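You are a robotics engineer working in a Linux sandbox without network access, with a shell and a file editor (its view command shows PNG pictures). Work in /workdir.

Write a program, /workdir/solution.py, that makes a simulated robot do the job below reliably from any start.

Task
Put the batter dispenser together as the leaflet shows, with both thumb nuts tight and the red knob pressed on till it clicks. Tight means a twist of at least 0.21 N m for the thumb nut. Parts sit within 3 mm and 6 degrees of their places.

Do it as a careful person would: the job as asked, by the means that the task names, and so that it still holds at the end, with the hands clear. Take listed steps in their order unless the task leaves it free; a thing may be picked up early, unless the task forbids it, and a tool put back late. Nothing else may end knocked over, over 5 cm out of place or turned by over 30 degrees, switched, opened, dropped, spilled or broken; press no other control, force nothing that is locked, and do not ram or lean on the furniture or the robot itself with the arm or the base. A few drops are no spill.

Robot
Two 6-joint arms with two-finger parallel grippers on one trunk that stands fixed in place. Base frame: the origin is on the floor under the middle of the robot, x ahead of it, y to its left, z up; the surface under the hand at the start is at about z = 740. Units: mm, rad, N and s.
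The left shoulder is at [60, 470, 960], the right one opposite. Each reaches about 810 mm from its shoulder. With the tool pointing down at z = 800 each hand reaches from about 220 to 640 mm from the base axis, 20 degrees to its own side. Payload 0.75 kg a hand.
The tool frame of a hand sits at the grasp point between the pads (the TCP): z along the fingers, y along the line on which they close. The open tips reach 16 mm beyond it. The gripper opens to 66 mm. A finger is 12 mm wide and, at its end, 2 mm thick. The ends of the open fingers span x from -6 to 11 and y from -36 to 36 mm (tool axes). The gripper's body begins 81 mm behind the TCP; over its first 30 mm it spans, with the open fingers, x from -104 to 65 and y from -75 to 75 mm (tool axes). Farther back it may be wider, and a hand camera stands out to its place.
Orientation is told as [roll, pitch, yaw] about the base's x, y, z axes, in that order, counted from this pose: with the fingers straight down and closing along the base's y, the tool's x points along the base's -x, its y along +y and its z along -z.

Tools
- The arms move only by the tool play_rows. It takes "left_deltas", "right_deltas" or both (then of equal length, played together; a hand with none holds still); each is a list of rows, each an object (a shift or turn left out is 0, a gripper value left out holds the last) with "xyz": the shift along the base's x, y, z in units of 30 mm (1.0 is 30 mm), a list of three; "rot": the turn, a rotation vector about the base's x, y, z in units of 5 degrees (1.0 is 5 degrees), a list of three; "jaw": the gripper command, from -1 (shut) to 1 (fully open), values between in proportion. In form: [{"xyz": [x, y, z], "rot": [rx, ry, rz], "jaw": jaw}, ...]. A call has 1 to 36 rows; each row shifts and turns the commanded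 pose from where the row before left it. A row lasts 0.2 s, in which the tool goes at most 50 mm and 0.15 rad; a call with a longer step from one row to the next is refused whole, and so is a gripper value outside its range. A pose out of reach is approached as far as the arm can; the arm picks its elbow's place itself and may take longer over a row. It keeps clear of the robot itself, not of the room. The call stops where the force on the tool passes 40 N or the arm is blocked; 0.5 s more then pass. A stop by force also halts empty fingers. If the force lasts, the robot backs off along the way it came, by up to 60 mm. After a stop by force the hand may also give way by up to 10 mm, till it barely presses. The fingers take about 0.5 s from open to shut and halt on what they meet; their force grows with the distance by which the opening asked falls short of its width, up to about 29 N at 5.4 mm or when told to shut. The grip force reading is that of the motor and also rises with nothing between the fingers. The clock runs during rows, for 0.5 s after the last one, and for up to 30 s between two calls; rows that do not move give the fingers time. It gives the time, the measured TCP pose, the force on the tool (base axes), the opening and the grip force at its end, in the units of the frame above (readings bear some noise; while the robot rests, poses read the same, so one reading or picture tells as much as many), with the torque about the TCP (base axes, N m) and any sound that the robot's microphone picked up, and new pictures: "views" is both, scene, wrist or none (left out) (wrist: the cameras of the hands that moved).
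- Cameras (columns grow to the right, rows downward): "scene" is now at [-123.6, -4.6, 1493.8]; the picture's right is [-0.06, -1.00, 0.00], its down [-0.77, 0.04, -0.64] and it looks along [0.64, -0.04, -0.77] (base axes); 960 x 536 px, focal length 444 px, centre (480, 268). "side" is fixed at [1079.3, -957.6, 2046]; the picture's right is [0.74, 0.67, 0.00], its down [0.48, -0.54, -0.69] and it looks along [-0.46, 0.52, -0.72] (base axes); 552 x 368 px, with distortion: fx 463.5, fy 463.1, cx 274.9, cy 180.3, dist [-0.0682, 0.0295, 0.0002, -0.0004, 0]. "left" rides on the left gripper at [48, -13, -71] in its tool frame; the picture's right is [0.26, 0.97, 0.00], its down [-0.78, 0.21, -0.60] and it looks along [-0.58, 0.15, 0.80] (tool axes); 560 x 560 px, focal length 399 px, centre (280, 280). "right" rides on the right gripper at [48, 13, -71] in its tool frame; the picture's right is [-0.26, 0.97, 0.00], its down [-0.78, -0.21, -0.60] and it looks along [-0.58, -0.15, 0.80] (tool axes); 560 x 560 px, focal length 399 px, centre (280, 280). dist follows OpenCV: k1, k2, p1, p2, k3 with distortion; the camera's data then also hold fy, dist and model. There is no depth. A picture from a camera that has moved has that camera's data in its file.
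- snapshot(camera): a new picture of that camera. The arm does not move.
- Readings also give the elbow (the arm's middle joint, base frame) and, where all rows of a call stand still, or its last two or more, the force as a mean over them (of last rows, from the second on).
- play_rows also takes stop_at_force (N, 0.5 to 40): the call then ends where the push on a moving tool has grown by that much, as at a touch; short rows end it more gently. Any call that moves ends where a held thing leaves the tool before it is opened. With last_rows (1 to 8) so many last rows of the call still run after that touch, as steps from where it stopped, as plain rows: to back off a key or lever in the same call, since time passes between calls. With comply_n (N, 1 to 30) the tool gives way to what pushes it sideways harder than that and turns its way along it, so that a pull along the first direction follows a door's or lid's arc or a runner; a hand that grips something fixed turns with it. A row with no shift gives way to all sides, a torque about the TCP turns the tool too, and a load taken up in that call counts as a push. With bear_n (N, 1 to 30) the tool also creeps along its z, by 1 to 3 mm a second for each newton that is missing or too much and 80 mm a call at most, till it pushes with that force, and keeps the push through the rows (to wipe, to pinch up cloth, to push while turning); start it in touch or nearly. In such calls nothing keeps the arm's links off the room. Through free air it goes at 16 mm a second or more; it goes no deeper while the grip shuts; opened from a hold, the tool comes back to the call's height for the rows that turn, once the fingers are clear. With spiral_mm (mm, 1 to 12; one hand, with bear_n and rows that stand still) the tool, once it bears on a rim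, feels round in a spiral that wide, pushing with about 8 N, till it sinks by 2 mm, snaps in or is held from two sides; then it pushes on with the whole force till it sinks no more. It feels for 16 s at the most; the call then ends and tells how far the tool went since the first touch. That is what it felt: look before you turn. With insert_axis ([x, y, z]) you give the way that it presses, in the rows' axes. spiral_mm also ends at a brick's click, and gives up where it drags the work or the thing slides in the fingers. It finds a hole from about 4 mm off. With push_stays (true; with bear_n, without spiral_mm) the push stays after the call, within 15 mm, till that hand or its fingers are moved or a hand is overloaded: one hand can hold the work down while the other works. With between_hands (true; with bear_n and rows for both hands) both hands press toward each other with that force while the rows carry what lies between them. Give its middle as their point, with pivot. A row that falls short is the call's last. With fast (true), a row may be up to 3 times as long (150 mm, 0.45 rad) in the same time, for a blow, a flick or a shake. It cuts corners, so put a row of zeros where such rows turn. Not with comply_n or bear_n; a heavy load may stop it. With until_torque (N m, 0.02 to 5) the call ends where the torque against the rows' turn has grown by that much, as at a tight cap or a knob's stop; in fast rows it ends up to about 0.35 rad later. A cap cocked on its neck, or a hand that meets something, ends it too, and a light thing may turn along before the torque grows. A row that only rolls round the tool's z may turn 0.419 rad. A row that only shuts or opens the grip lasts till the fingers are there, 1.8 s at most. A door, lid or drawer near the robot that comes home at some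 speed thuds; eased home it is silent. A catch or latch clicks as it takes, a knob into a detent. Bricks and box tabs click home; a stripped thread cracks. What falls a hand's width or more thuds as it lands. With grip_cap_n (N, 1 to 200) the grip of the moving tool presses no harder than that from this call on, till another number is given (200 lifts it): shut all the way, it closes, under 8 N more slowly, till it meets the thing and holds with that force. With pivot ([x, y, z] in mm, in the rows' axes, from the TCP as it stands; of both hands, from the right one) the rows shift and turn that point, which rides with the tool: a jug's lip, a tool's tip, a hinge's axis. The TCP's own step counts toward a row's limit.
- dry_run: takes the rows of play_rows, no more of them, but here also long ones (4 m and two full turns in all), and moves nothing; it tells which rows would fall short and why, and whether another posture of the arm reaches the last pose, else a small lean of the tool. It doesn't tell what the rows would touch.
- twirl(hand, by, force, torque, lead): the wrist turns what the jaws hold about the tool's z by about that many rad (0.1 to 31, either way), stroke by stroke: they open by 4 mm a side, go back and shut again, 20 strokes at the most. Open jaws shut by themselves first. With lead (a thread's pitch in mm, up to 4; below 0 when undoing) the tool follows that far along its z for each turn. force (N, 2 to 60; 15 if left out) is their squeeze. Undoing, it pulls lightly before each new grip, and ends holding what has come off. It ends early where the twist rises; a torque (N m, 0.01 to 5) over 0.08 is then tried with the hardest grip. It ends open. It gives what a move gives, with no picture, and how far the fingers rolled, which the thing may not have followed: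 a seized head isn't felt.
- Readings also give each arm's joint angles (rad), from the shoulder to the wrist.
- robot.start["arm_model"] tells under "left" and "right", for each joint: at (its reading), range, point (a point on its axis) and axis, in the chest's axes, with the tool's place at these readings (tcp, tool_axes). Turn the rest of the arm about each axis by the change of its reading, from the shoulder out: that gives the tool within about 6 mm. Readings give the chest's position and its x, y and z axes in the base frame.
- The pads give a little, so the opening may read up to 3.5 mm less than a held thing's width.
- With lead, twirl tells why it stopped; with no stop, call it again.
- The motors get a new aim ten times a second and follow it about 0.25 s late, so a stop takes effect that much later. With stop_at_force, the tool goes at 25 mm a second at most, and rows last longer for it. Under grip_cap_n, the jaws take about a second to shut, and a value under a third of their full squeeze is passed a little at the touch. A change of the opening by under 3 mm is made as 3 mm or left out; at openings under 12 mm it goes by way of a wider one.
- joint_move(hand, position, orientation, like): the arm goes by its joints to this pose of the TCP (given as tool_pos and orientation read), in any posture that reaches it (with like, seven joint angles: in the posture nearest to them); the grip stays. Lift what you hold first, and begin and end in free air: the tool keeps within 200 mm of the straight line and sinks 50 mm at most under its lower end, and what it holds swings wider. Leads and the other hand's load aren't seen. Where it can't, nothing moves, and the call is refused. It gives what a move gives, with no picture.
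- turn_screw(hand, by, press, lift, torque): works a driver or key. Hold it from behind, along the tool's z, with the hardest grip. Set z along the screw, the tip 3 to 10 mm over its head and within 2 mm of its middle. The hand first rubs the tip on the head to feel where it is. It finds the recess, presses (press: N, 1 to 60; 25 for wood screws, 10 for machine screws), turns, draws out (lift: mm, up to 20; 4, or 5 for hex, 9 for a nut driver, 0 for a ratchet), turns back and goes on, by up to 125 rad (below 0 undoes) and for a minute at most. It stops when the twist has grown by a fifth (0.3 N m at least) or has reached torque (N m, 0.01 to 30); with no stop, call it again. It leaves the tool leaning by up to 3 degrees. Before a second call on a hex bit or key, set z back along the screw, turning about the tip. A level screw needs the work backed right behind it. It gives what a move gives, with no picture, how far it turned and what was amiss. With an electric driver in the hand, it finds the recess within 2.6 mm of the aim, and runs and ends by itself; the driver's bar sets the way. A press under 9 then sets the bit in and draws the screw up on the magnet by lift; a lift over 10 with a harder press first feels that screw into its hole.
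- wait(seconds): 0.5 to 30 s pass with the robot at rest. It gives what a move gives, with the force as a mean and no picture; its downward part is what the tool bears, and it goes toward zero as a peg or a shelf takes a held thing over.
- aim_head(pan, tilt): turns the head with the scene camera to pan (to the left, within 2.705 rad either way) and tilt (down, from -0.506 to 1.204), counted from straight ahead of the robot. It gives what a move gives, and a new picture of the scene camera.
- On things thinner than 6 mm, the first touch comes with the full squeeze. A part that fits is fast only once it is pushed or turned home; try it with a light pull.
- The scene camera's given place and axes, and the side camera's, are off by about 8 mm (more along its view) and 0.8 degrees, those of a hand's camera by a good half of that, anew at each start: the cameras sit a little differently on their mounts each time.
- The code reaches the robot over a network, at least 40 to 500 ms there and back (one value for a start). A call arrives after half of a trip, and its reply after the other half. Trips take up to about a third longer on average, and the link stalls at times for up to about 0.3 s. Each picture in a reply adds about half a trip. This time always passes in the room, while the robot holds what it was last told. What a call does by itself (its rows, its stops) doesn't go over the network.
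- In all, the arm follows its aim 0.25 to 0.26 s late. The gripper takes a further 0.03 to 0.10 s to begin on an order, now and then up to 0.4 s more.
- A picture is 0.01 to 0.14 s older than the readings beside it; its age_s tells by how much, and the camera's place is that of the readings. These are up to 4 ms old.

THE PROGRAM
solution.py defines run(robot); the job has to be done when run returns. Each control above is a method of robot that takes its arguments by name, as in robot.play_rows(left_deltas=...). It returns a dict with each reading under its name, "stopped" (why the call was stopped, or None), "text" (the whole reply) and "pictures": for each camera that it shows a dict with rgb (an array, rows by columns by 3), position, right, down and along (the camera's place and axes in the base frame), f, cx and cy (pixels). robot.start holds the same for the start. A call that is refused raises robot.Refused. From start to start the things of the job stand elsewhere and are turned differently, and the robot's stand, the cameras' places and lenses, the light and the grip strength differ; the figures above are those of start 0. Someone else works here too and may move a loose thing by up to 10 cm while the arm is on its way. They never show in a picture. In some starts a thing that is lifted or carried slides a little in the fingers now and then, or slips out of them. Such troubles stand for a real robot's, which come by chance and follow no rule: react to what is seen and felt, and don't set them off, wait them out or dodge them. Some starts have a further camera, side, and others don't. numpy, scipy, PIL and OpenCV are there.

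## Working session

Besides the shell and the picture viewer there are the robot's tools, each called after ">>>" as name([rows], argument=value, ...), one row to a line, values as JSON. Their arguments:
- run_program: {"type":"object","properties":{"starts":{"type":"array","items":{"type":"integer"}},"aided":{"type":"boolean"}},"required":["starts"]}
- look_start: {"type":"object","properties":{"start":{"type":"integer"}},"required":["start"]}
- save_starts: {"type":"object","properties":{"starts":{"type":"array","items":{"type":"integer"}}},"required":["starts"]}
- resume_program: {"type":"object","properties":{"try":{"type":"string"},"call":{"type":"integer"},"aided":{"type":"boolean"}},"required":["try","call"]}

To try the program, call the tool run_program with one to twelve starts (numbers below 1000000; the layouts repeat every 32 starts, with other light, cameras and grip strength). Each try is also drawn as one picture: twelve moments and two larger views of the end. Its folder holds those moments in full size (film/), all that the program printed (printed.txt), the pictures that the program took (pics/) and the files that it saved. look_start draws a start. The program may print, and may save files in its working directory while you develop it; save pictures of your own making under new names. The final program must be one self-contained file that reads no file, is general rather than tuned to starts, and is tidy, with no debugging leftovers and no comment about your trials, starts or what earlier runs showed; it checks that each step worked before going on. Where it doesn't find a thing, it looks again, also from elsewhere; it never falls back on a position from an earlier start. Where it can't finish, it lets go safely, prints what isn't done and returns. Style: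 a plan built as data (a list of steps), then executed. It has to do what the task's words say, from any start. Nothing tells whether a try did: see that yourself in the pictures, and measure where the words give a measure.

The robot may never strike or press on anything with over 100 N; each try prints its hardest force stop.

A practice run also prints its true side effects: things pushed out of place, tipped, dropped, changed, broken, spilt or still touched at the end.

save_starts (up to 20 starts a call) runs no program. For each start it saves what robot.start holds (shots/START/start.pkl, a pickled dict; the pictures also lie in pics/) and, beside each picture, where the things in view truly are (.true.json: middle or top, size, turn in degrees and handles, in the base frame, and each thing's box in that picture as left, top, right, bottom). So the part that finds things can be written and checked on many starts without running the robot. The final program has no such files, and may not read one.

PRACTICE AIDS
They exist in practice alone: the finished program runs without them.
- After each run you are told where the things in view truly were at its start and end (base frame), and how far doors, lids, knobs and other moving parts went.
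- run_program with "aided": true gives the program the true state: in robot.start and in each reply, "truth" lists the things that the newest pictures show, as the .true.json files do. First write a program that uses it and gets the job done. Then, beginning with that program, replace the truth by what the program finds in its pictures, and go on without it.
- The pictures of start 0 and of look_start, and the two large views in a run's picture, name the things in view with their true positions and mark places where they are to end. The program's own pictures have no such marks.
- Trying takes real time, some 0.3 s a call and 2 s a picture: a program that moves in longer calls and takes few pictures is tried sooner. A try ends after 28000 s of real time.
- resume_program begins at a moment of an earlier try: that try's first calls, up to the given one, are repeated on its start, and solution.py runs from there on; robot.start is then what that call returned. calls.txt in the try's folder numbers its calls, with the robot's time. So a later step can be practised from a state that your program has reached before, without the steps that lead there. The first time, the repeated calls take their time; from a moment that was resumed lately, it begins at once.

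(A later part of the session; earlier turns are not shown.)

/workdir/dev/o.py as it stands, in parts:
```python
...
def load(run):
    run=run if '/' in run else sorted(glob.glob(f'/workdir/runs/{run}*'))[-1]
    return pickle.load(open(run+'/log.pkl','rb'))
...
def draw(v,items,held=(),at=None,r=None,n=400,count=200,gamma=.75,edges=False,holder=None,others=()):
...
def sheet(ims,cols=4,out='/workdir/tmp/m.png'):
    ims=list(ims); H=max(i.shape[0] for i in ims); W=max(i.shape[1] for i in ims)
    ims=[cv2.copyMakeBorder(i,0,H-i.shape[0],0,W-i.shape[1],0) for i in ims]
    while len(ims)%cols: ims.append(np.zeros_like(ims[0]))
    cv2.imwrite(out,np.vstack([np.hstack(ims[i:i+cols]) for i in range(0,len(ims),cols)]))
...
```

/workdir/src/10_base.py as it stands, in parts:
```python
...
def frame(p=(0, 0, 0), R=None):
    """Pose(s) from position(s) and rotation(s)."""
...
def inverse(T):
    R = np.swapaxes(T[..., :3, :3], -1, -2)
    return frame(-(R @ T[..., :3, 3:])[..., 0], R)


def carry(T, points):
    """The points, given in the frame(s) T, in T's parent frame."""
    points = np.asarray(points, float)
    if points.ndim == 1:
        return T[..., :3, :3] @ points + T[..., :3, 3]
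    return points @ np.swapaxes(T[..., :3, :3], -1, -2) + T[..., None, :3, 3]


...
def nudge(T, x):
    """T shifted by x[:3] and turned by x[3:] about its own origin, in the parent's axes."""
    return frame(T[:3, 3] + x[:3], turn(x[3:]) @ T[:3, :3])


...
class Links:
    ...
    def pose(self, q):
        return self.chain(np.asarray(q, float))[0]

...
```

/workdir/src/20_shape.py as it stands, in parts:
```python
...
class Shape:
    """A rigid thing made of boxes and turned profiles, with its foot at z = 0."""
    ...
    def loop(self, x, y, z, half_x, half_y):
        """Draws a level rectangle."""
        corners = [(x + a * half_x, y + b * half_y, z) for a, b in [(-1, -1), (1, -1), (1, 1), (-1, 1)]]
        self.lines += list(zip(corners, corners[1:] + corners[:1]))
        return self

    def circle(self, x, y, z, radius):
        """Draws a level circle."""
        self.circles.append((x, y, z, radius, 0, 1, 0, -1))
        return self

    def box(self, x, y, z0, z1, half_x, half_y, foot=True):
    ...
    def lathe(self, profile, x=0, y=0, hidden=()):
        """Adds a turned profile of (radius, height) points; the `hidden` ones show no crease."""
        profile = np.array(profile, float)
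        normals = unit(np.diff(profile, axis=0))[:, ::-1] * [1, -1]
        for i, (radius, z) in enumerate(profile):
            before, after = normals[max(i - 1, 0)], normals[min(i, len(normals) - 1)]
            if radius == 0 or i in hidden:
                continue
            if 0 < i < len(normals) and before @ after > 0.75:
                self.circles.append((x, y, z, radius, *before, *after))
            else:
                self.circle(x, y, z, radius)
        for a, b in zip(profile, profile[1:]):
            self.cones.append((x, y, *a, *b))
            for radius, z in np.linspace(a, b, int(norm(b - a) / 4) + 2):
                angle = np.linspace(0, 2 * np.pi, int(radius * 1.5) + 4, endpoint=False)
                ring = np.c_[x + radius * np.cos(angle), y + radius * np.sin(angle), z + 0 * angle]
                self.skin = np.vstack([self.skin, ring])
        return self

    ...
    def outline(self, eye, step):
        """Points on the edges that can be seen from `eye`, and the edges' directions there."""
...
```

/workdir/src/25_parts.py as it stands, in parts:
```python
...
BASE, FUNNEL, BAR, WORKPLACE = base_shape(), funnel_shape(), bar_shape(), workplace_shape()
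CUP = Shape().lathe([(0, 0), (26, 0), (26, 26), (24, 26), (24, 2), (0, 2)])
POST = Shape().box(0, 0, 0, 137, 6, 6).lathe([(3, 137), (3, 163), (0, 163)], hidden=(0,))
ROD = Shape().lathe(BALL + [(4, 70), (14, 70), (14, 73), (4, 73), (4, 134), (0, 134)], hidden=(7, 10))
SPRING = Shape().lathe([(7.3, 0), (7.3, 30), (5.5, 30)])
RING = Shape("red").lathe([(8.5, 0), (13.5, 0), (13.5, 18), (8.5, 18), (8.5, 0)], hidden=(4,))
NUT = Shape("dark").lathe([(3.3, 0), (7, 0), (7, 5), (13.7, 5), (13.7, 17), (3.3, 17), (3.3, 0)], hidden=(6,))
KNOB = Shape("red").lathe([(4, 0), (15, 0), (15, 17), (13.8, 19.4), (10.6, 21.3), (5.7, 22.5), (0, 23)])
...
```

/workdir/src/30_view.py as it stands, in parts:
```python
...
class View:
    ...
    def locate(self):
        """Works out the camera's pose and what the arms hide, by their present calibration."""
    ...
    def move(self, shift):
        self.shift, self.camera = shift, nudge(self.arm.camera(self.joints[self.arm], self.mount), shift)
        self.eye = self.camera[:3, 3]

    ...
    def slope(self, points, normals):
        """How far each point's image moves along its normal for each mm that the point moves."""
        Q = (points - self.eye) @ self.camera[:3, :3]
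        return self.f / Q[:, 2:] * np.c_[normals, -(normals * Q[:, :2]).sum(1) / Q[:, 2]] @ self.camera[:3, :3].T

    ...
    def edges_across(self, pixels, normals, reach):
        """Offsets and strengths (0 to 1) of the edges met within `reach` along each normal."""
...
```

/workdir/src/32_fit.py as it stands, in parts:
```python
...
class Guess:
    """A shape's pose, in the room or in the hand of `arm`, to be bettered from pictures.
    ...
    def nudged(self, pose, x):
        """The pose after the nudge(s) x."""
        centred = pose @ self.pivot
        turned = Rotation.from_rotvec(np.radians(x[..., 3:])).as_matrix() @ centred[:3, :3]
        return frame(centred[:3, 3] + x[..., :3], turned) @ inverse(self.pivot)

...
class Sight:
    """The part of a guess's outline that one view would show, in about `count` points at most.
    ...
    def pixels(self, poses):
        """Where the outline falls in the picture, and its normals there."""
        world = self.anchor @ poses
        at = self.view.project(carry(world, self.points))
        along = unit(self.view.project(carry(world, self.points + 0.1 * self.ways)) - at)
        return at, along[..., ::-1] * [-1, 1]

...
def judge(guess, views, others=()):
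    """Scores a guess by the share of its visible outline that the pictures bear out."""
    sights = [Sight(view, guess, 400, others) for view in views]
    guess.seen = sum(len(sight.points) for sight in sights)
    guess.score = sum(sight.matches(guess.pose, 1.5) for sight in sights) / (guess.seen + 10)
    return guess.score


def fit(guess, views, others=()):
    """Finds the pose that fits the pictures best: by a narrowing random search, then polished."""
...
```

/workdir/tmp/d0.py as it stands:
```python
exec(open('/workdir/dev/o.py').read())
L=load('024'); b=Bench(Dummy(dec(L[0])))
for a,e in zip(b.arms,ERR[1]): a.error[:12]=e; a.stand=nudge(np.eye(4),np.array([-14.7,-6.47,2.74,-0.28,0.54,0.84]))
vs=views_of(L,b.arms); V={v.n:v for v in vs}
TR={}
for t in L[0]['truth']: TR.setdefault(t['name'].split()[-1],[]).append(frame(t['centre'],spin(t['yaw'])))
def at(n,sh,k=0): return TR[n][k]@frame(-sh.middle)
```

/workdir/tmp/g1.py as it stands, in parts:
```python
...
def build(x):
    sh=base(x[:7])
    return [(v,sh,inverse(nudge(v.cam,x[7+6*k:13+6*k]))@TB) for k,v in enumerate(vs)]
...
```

```bash
cd /workdir && cat >> tmp/d0.py <<'E'
for a,(e,s) in zip(b.arms,pickle.load(open('/workdir/tmp/cal1.pkl','rb'))): a.error,a.stand=e,s
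for v in vs: v.locate()
def dims(build,P,T,spread,views,sd=1.5,reaches=(6,5,4,3,3,2,2,2),others=()):
    names=list(P); p=np.array([P[k] for k in names],float); p0=p.copy()
    g=fit(Guess(build(**P),T,spread),views,others); n=len(p)
    S=np.r_[g.spread,[sd]*n,np.tile([.5,.5,.5,.1,.1,.1],len(views))]
    for reach in reaches:
        g.shape=build(**dict(zip(names,p))); alt=[build(**dict(zip(names,p+.2*e))) for e in np.eye(n)]
        rows,offs,strs=[],[],[]
        for k,v in enumerate(views):
            s=Sight(v,g,g.shape.length/1.2,others)
            if not len(s.points): continue
            u,nr=s.pixels(g.pose); X=carry(g.pose,s.points); sl=v.slope(X,nr); J=np.zeros((len(u),len(S)))
            J[:,:6]=np.c_[sl,np.cross(np.radians(X-(g.pose@g.pivot)[:3,3]),sl)]
            J[:,6+n+6*k:12+n+6*k]=-np.c_[sl,np.cross(np.radians(X-v.eye),sl)]
            for j,sh in enumerate(alt):
                pts,_=sh.outline(carry(inverse(g.pose),v.eye),.25); d,i=cKDTree(pts).query(s.points)
                J[:,6+j]=np.where(d<.7,((carry(g.pose,pts[i])-X)*sl).sum(1)/.2,0)
            o,st=v.edges_across(u,nr,reach); rows.append(J); offs.append(o); strs.append(st)
        J,o,st,x=np.vstack(rows),np.vstack(offs),np.vstack(strs),0*S
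        stray=np.r_[g.moved,p-p0,np.concatenate([v.shift for v in views])]
        for sc in np.geomspace(.5*reach,max(.2*reach,.6),6):
            sh=st*np.exp(-.5*((o-(J@x)[:,None])/sc)**2); tot=sh.sum(1)+1e-9
            w=.3*tot/(tot+.25)*np.minimum(1,1.5*sh.max(1))/max(sc,1)**2
            H=J.T@(w[:,None]*J)+np.diag(S**-2.); x=np.linalg.solve(H,J.T@(w*(sh*o).sum(1)/tot)-stray/S**2)
        g.pose=g.nudged(g.pose,x[:6]); p+=x[6:6+n]
        for v,s in zip(views,x[6+n:].reshape(-1,6)): v.move(v.shift+s)
    e=np.sqrt(np.diag(np.linalg.inv(H)))[6:6+n]; g.shape=build(**dict(zip(names,p)))
    print(' '.join(f'{k}={a:.2f}±{b:.2f}' for k,a,b in zip(names,p,e)),'| moved',g.moved,'score',round(judge(g,views,others),2),'shift',np.std([v.shift[:3] for v in views]).round(2))
    return g
E
cat > tmp/a.py <<'E'
exec(open('/workdir/tmp/d0.py').read())
ims=[]
def fun(R,r,zc,zi,rs,zs,rh,ex,ey,ez,eh,span):
    s=Shape().lathe([(12,0),(12,12),(R,zc),(R,105),(r,105),(r,zi),(rs,zs),(rh,zs)])
    for k in(-1,1): s.box(k*(ex+53)/2,0,ez,105,(ex-53)/2,ey).circle(k*span,0,105,eh)
    return s
ns=[3,6,8,11,13,16,18,21,23,53,55,59]
g=dims(fun,dict(R=53.5,r=51,zc=66.5,zi=65,rs=11,zs=8,rh=6.5,ex=93,ey=13,ez=98,eh=3.75,span=78),at('funnel',FUNNEL),[2,2,2,.5,.5,2],[V[n] for n in ns])
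for n,c,r in((3,(0,0,60),85),(8,(0,0,60),85),(13,(72,0,102),30),(23,(0,0,10),30)): ims.append(draw(V[n],[(g.shape,g.pose)],at=carry(g.pose,c),r=r,n=450,count=600))
def rod(B,r,D,z0,z1,zt,rt):
    return Shape().lathe([(B*np.sin(a),B-B*np.cos(a)) for a in np.radians([0,27,54,81,108,135,158])]+[(r,z0),(D,z0),(D,z1),(r,z1),(r,zt),(rt,134),(0,134)],hidden=(7,10))
g=dims(rod,dict(B=11,r=4,D=14,z0=70,z1=73,zt=132,rt=2.5),at('rod',ROD),[2,2,.3,1,1,.1],[V[n] for n in[62,64,68,71,73,75,78,89,93]],others=[(WORKPLACE,np.eye(4))])
for n,c,r in((64,(0,0,70),70),(73,(0,0,125),15),(78,(0,0,15),25)): ims.append(draw(V[n],[(g.shape,g.pose)],at=carry(g.pose,c),r=r,n=450,count=300))
def post(h,zs,r,zt,rt): return Shape().box(0,0,0,zs,h,h).lathe([(r,zs),(r,zt),(rt,163),(0,163)],hidden=(0,))
g=dims(post,dict(h=6,zs=137,r=3,zt=162,rt=2),at('post',POST),[2,2,.3,1,1,2],[V[n] for n in[81,84,86,98,100,103,62]],others=[(WORKPLACE,np.eye(4))])
ims.append(draw(V[81],[(g.shape,g.pose)],at=carry(g.pose,(0,0,150)),r=20,n=450,count=600))
def cup(R,r,rb,zb): return Shape().lathe([(0,0),(rb,0),(R,26),(r,26),(r-R+rb,zb),(0,zb)])
T=nudge(at('catcher',CUP)@frame(CUP.middle),np.array([0,0,0,-12,0,0.]))@frame(-CUP.middle)
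g=dims(cup,dict(R=26,r=23.5,rb=25.5,zb=2.5),T,[2,2,2,3,3,.1],[V[n] for n in[26,29,31]])
for n in(26,29): ims.append(draw(V[n],[(g.shape,g.pose)],at=carry(g.pose,(0,0,13)),r=36,n=450,count=200))
def bar(hx,hy,r,rc,span):
    s=Shape().box(0,0,0,8,hx,hy)
    for x,q in((-span,r),(0,rc),(span,r)): s.circle(x,0,8,q)
    return s
g=dims(bar,dict(hx=93,hy=13,r=3.5,rc=4.7,span=78),at('bar',BAR),[2,2,1,.5,.5,2],[V[n] for n in[43,46,48,51,114,116]])
for n,x in((43,0),(48,-78)): ims.append(draw(V[n],[(g.shape,g.pose)],at=carry(g.pose,(x,0,8)),r=25,n=450,count=500))
def base(hx,hy,R,r,zr,s,h,zs,span):
    sh=Shape().box(0,0,0,14,hx,hy,foot=False).lathe([(R,14),(R,zr),(r,zr),(r,14)],hidden=(0,3))
    for x in(-span,span): sh.box(x,0,14,zs,s,s).loop(x,0,zs,h,h)
    return sh
g=dims(base,dict(hx=94.4,hy=54.2,R=31.5,r=28.5,zr=18,s=10.9,h=6.2,zs=38,span=78),at('base',BASE),[2,2,1,.5,.5,2],[V[n] for n in[53,55,57,59,118,120,43]])
for n,x in((53,-78),(57,0)): ims.append(draw(V[n],[(g.shape,g.pose)],at=carry(g.pose,(x,0,25)),r=40,n=450,count=600))
def ring(R,r): return Shape().lathe([(r,0),(R,0),(R,18),(r,18),(r,0)],hidden=(4,))
g=dims(ring,dict(R=13.5,r=8.5),at('ring',RING),[2,2,1,2,2,.1],[V[n] for n in[98,100,103,62]])
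ims.append(draw(V[98],[(g.shape,g.pose)],at=carry(g.pose,(0,0,9)),r=22,n=450,count=100))
def spring(R,r): return Shape().lathe([(R,0),(R,30),(r,30)])
g=dims(spring,dict(R=7.3,r=5.5),at('spring',SPRING),[2,2,1,2,2,.1],[V[n] for n in[89,93,96,62,68,78]])
ims.append(draw(V[93],[(g.shape,g.pose)],at=carry(g.pose,(0,0,15)),r=22,n=450,count=100))
def knob(R,z1,r2,z2,r3,z3): return Shape().lathe([(4,0),(R,0),(R,z1),(r2,z2),(r3,z3),(0,23)])
g=dims(knob,dict(R=15,z1=17,r2=13,z2=20,r3=8,z3=22),at('knob',KNOB),[2,2,1,1,1,.1],[V[n] for n in[105,108,110,112]])
for n in(108,110): ims.append(draw(V[n],[(g.shape,g.pose)],at=carry(g.pose,(0,0,12)),r=22,n=450,count=100))
def nut(R,r,z): return Shape().lathe([(3.3,0),(7,0),(7,z),(R,z),(R,17),(r,17),(3.3,0)],hidden=(6,))
T=frame([423,155,756])@frame(-NUT.middle)
g=dims(nut,dict(R=13.7,r=3.3,z=5),T,[2,2,1,1,1,.1],[V[n] for n in[36,39,41,53,55,8]])
ims+=[draw(V[n],[(g.shape,g.pose)],at=carry(g.pose,(0,0,9)),r=22,n=450,count=100) for n in(36,39)]
sheet(ims,5)
E
python3 tmp/a.py
```

```text
R=53.42±0.04 r=53.09±0.06 zc=64.66±0.17 zi=64.89±0.18 rs=10.50±0.16 zs=7.44±0.23 rh=5.77±0.22 ex=93.22±0.09 ey=12.73±0.03 ez=96.96±0.09 eh=3.91±0.06 span=78.38±0.10 | moved [ 0.34  0.47 -0.03  0.05 -0.25 -0.05] score 0.8 shift 0.23
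B=10.83±0.08 r=3.94±0.02 D=13.59±0.05 z0=68.27±0.17 z1=72.19±0.15 zt=132.63±0.15 rt=2.53±0.11 | moved [-0.05  0.27  0.35 -0.06  0.03  0.  ] score 0.72 shift 0.17
h=5.93±0.02 zs=137.02±0.24 r=2.89±0.06 zt=161.34±0.65 rt=2.04±0.15 | moved [-0.04  0.33  0.2  -0.04 -0.05  0.28] score 0.82 shift 0.16
R=26.20±0.10 r=23.14±0.09 rb=26.17±0.13 zb=5.09±0.23 | moved [ 1.14 -0.1  -1.52  0.11 -0.25  0.  ] score 0.84 shift 0.3
hx=93.13±0.19 hy=12.99±0.03 r=3.60±0.08 rc=4.88±0.09 span=78.09±0.19 | moved [ 0.2   0.46 -1.07  0.    0.    0.41] score 0.93 shift 0.41
hx=94.42±0.17 hy=54.06±0.10 R=31.01±0.07 r=27.55±0.06 zr=18.29±0.07 s=11.03±0.03 h=6.24±0.06 zs=37.71±0.08 span=78.20±0.13 | moved [ 0.31  0.14 -0.44  0.1  -0.05  0.48] score 0.84 shift 0.42
R=13.21±0.08 r=8.29±0.10 | moved [-0.05  0.23 -0.24 -0.69 -0.82  0.  ] score 0.82 shift 0.11
R=6.57±0.06 r=5.43±0.10 | moved [-0.7  -0.12 -1.33 -0.01  0.75  0.  ] score 0.74 shift 0.16
R=14.77±0.07 z1=17.00±0.34 r2=13.58±0.28 z2=18.81±0.31 r3=8.72±0.50 z3=22.71±0.37 | moved [-0.04  0.68  0.96 -0.11  0.03  0.  ] score 0.87 shift 0.1
R=13.80±0.13 r=3.34±0.27 z=5.91±0.20 | moved [-0.05  0.49 -0.24 -0.9  -0.68 -0.  ] score 0.86 shift 0.11
```

View /workdir/tmp/m.png

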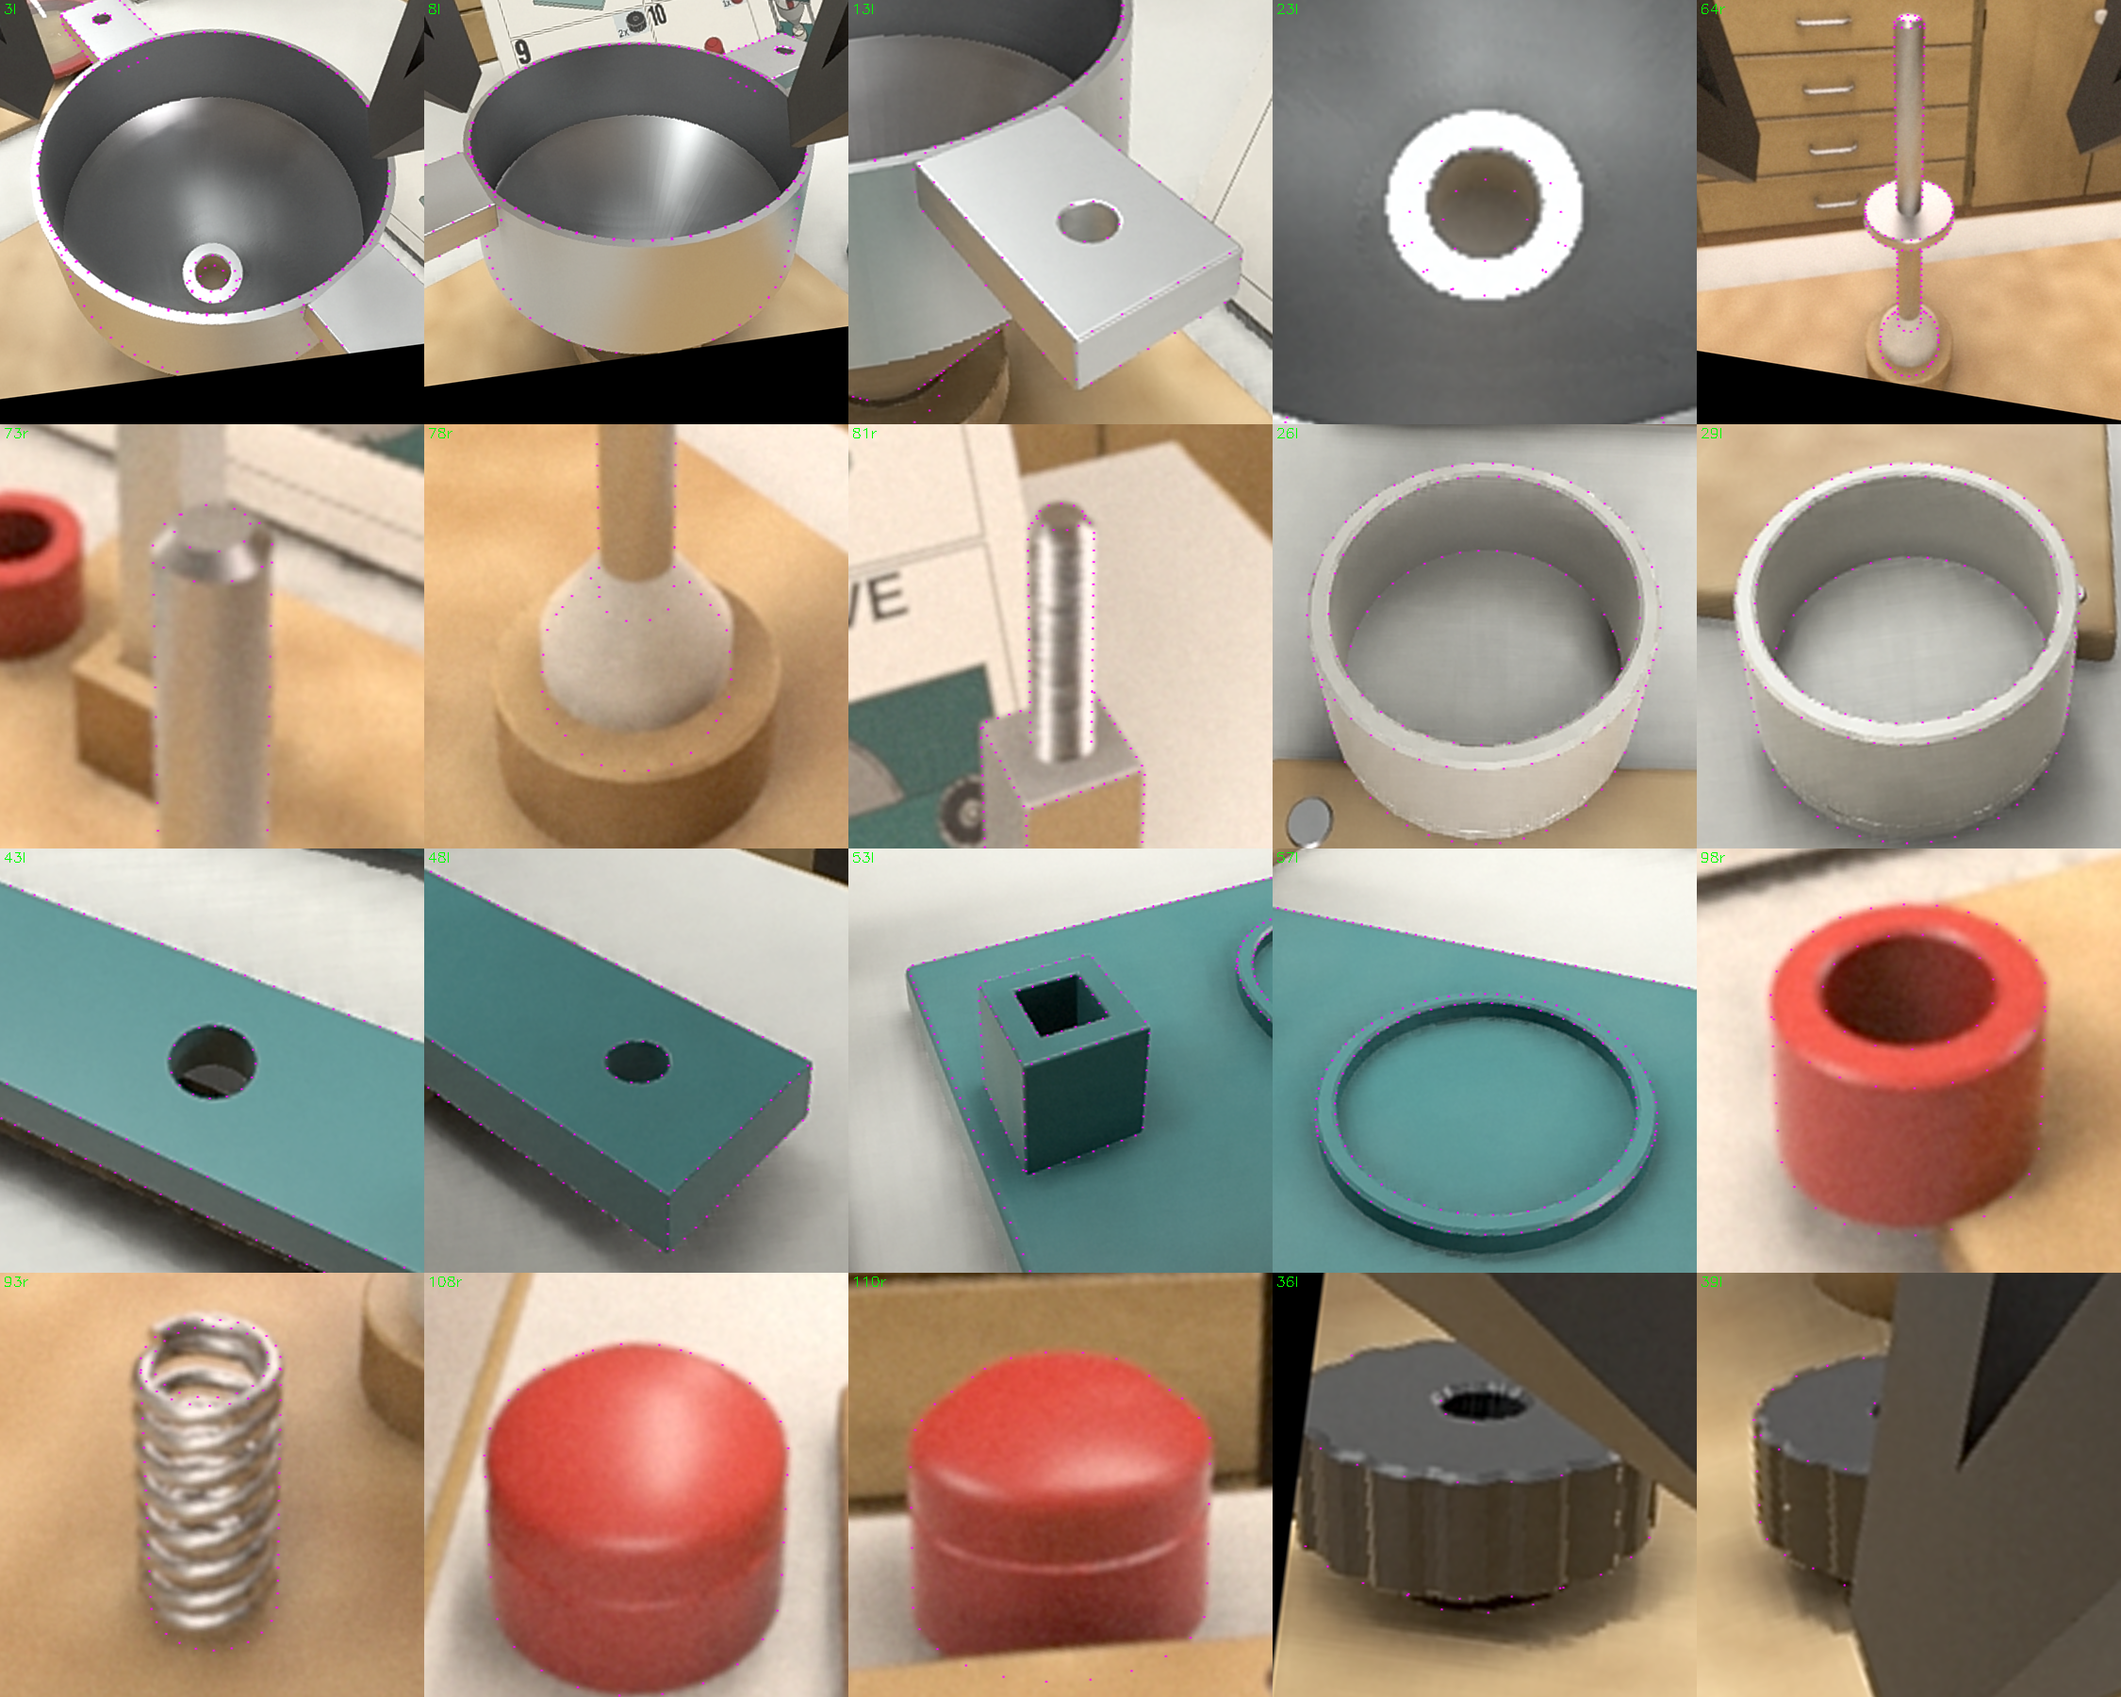

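```bash
cd /workdir && sed -i 's/before @ after > 0.75/before @ after > 0.85/' src/20_shape.py && cat > tmp/a.py <<'E'
exec(open('/workdir/tmp/d0.py').read())
ims=[]
def fun(R,r,zc,zi,rs,zs,rh,ex,ey,ez,eh,rt,zt):
    s=Shape().lathe([(rt,0),(rt,zt),(R,zc),(R,105),(r,105),(r,zi),(rs,zs),(rh,zs)])
    for k in(-1,1): s.box(k*(ex+53)/2,0,ez,105,(ex-53)/2,ey).circle(k*78,0,105,eh)
    return s
ns=[3,6,8,11,13,16,18,21,23,53,55,59,34,36,39]
g=dims(fun,dict(R=53.4,r=50.2,zc=64.7,zi=65,rs=12.5,zs=12,rh=7,ex=93,ey=12.8,ez=97,eh=3.9,rt=11,zt=11),at('funnel',FUNNEL),[1,1,.3,.3,.3,1],[V[n] for n in ns],sd=.8,reaches=(3,3,3,2,2,2,2))
for n,c,r in((3,(0,0,60),85),(8,(0,0,60),85),(13,(72,0,102),30),(23,(0,0,10),30),(39,(0,0,30),70),(55,(0,0,30),70)): ims.append(draw(V[n],[(g.shape,g.pose)],at=carry(g.pose,c),r=r,n=500,count=600))
def rod(B,r1,z1,zn):
    return Shape().lathe([(B*np.sin(a),B-B*np.cos(a)) for a in np.radians([0,27,54,81,100])]+[(r1,z1),(4,zn),(4,68.5),(13.7,68.5),(13.7,72.3),(4,72.3),(4,132.5),(2.5,134),(0,134)],hidden=(7,10))
g=dims(rod,dict(B=11,r1=9.5,z1=17,zn=26),at('rod',ROD),[2,2,.3,1,1,.1],[V[n] for n in[62,64,68,71,73,75,78,89,93,96]],others=[(WORKPLACE,np.eye(4))])
for n,c,r in((64,(0,0,15),25),(78,(0,0,15),25)): ims.append(draw(V[n],[(g.shape,g.pose)],at=carry(g.pose,c),r=r,n=500,count=300))
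sheet(ims,4)
E
python3 tmp/a.py
```

```text
R=53.11±0.04 r=53.13±0.06 zc=64.16±0.10 zi=64.45±0.10 rs=13.97±0.27 zs=12.37±0.31 rh=7.72±0.14 ex=93.15±0.09 ey=12.72±0.03 ez=96.92±0.09 eh=3.88±0.06 rt=10.29±0.26 zt=10.79±0.58 | moved [ 0.31  0.48  0.05  0.07 -0.24 -0.05] score 0.66 shift 0.25
B=10.58±0.13 r1=10.68±0.07 z1=17.00±0.18 zn=26.36±0.16 | moved [-0.1   0.31  0.34 -0.05 -0.   -0.  ] score 0.77 shift 0.16
```

View /workdir/tmp/m.png

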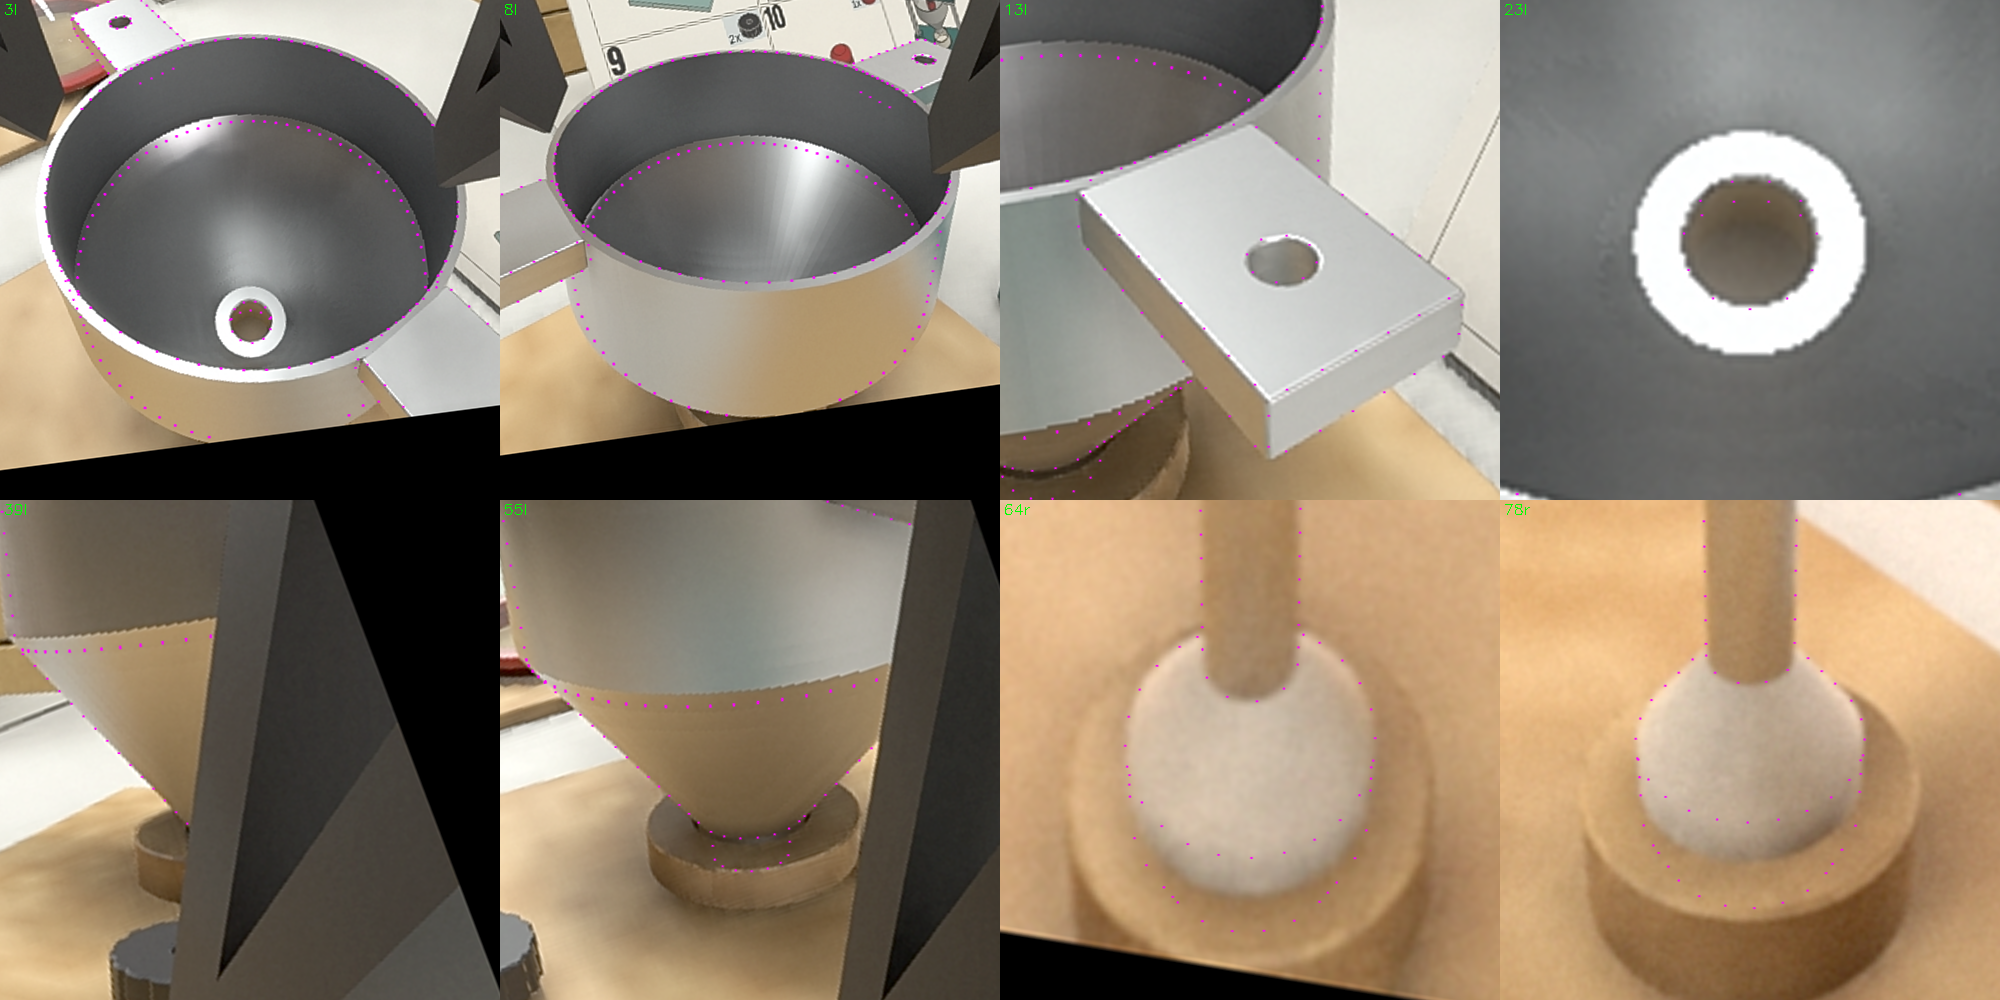

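```bash
cd /workdir && cat > tmp/a.py <<'E'
exec(open('/workdir/tmp/d0.py').read())
ims=[]
def fun(R,r,zc,zi,rs,zs,rh,ex,ey,ez,eh,rt,zt):
    s=Shape().lathe([(rt,0),(rt,zt),(R,zc),(R,105),(r,105),(r,zi),(rs,zs),(rh,zs)])
    for k in(-1,1): s.box(k*(ex+55.5)/2,0,ez,105,(ex-55.5)/2,ey).circle(k*78,0,105,eh)
    return s
ns=[3,6,8,11,13,16,18,21,23,53,55,59,34,36,39]
g=dims(fun,dict(R=56,r=53.1,zc=67,zi=67.5,rs=13,zs=13.5,rh=7.5,ex=93,ey=12.8,ez=97,eh=3.9,rt=11,zt=11),at('funnel',FUNNEL),[1,1,.3,.3,.3,1],[V[n] for n in ns],sd=.8,reaches=(3,3,3,2,2,2,2))
for n,c,r in((3,(0,0,60),85),(8,(0,0,60),85),(13,(72,0,102),30),(55,(0,0,30),70)): ims.append(draw(V[n],[(g.shape,g.pose)],at=carry(g.pose,c),r=r,n=450,count=600))
sheet(ims,4)
E
python3 tmp/a.py
```

```text
R=55.21±0.05 r=53.07±0.05 zc=67.83±0.08 zi=68.03±0.07 rs=13.10±0.09 zs=13.66±0.28 rh=7.84±0.12 ex=93.12±0.11 ey=12.72±0.03 ez=97.02±0.09 eh=3.89±0.06 rt=12.29±0.28 zt=10.15±0.38 | moved [ 0.26  0.47  0.05  0.06 -0.24 -0.06] score 0.83 shift 0.23
```

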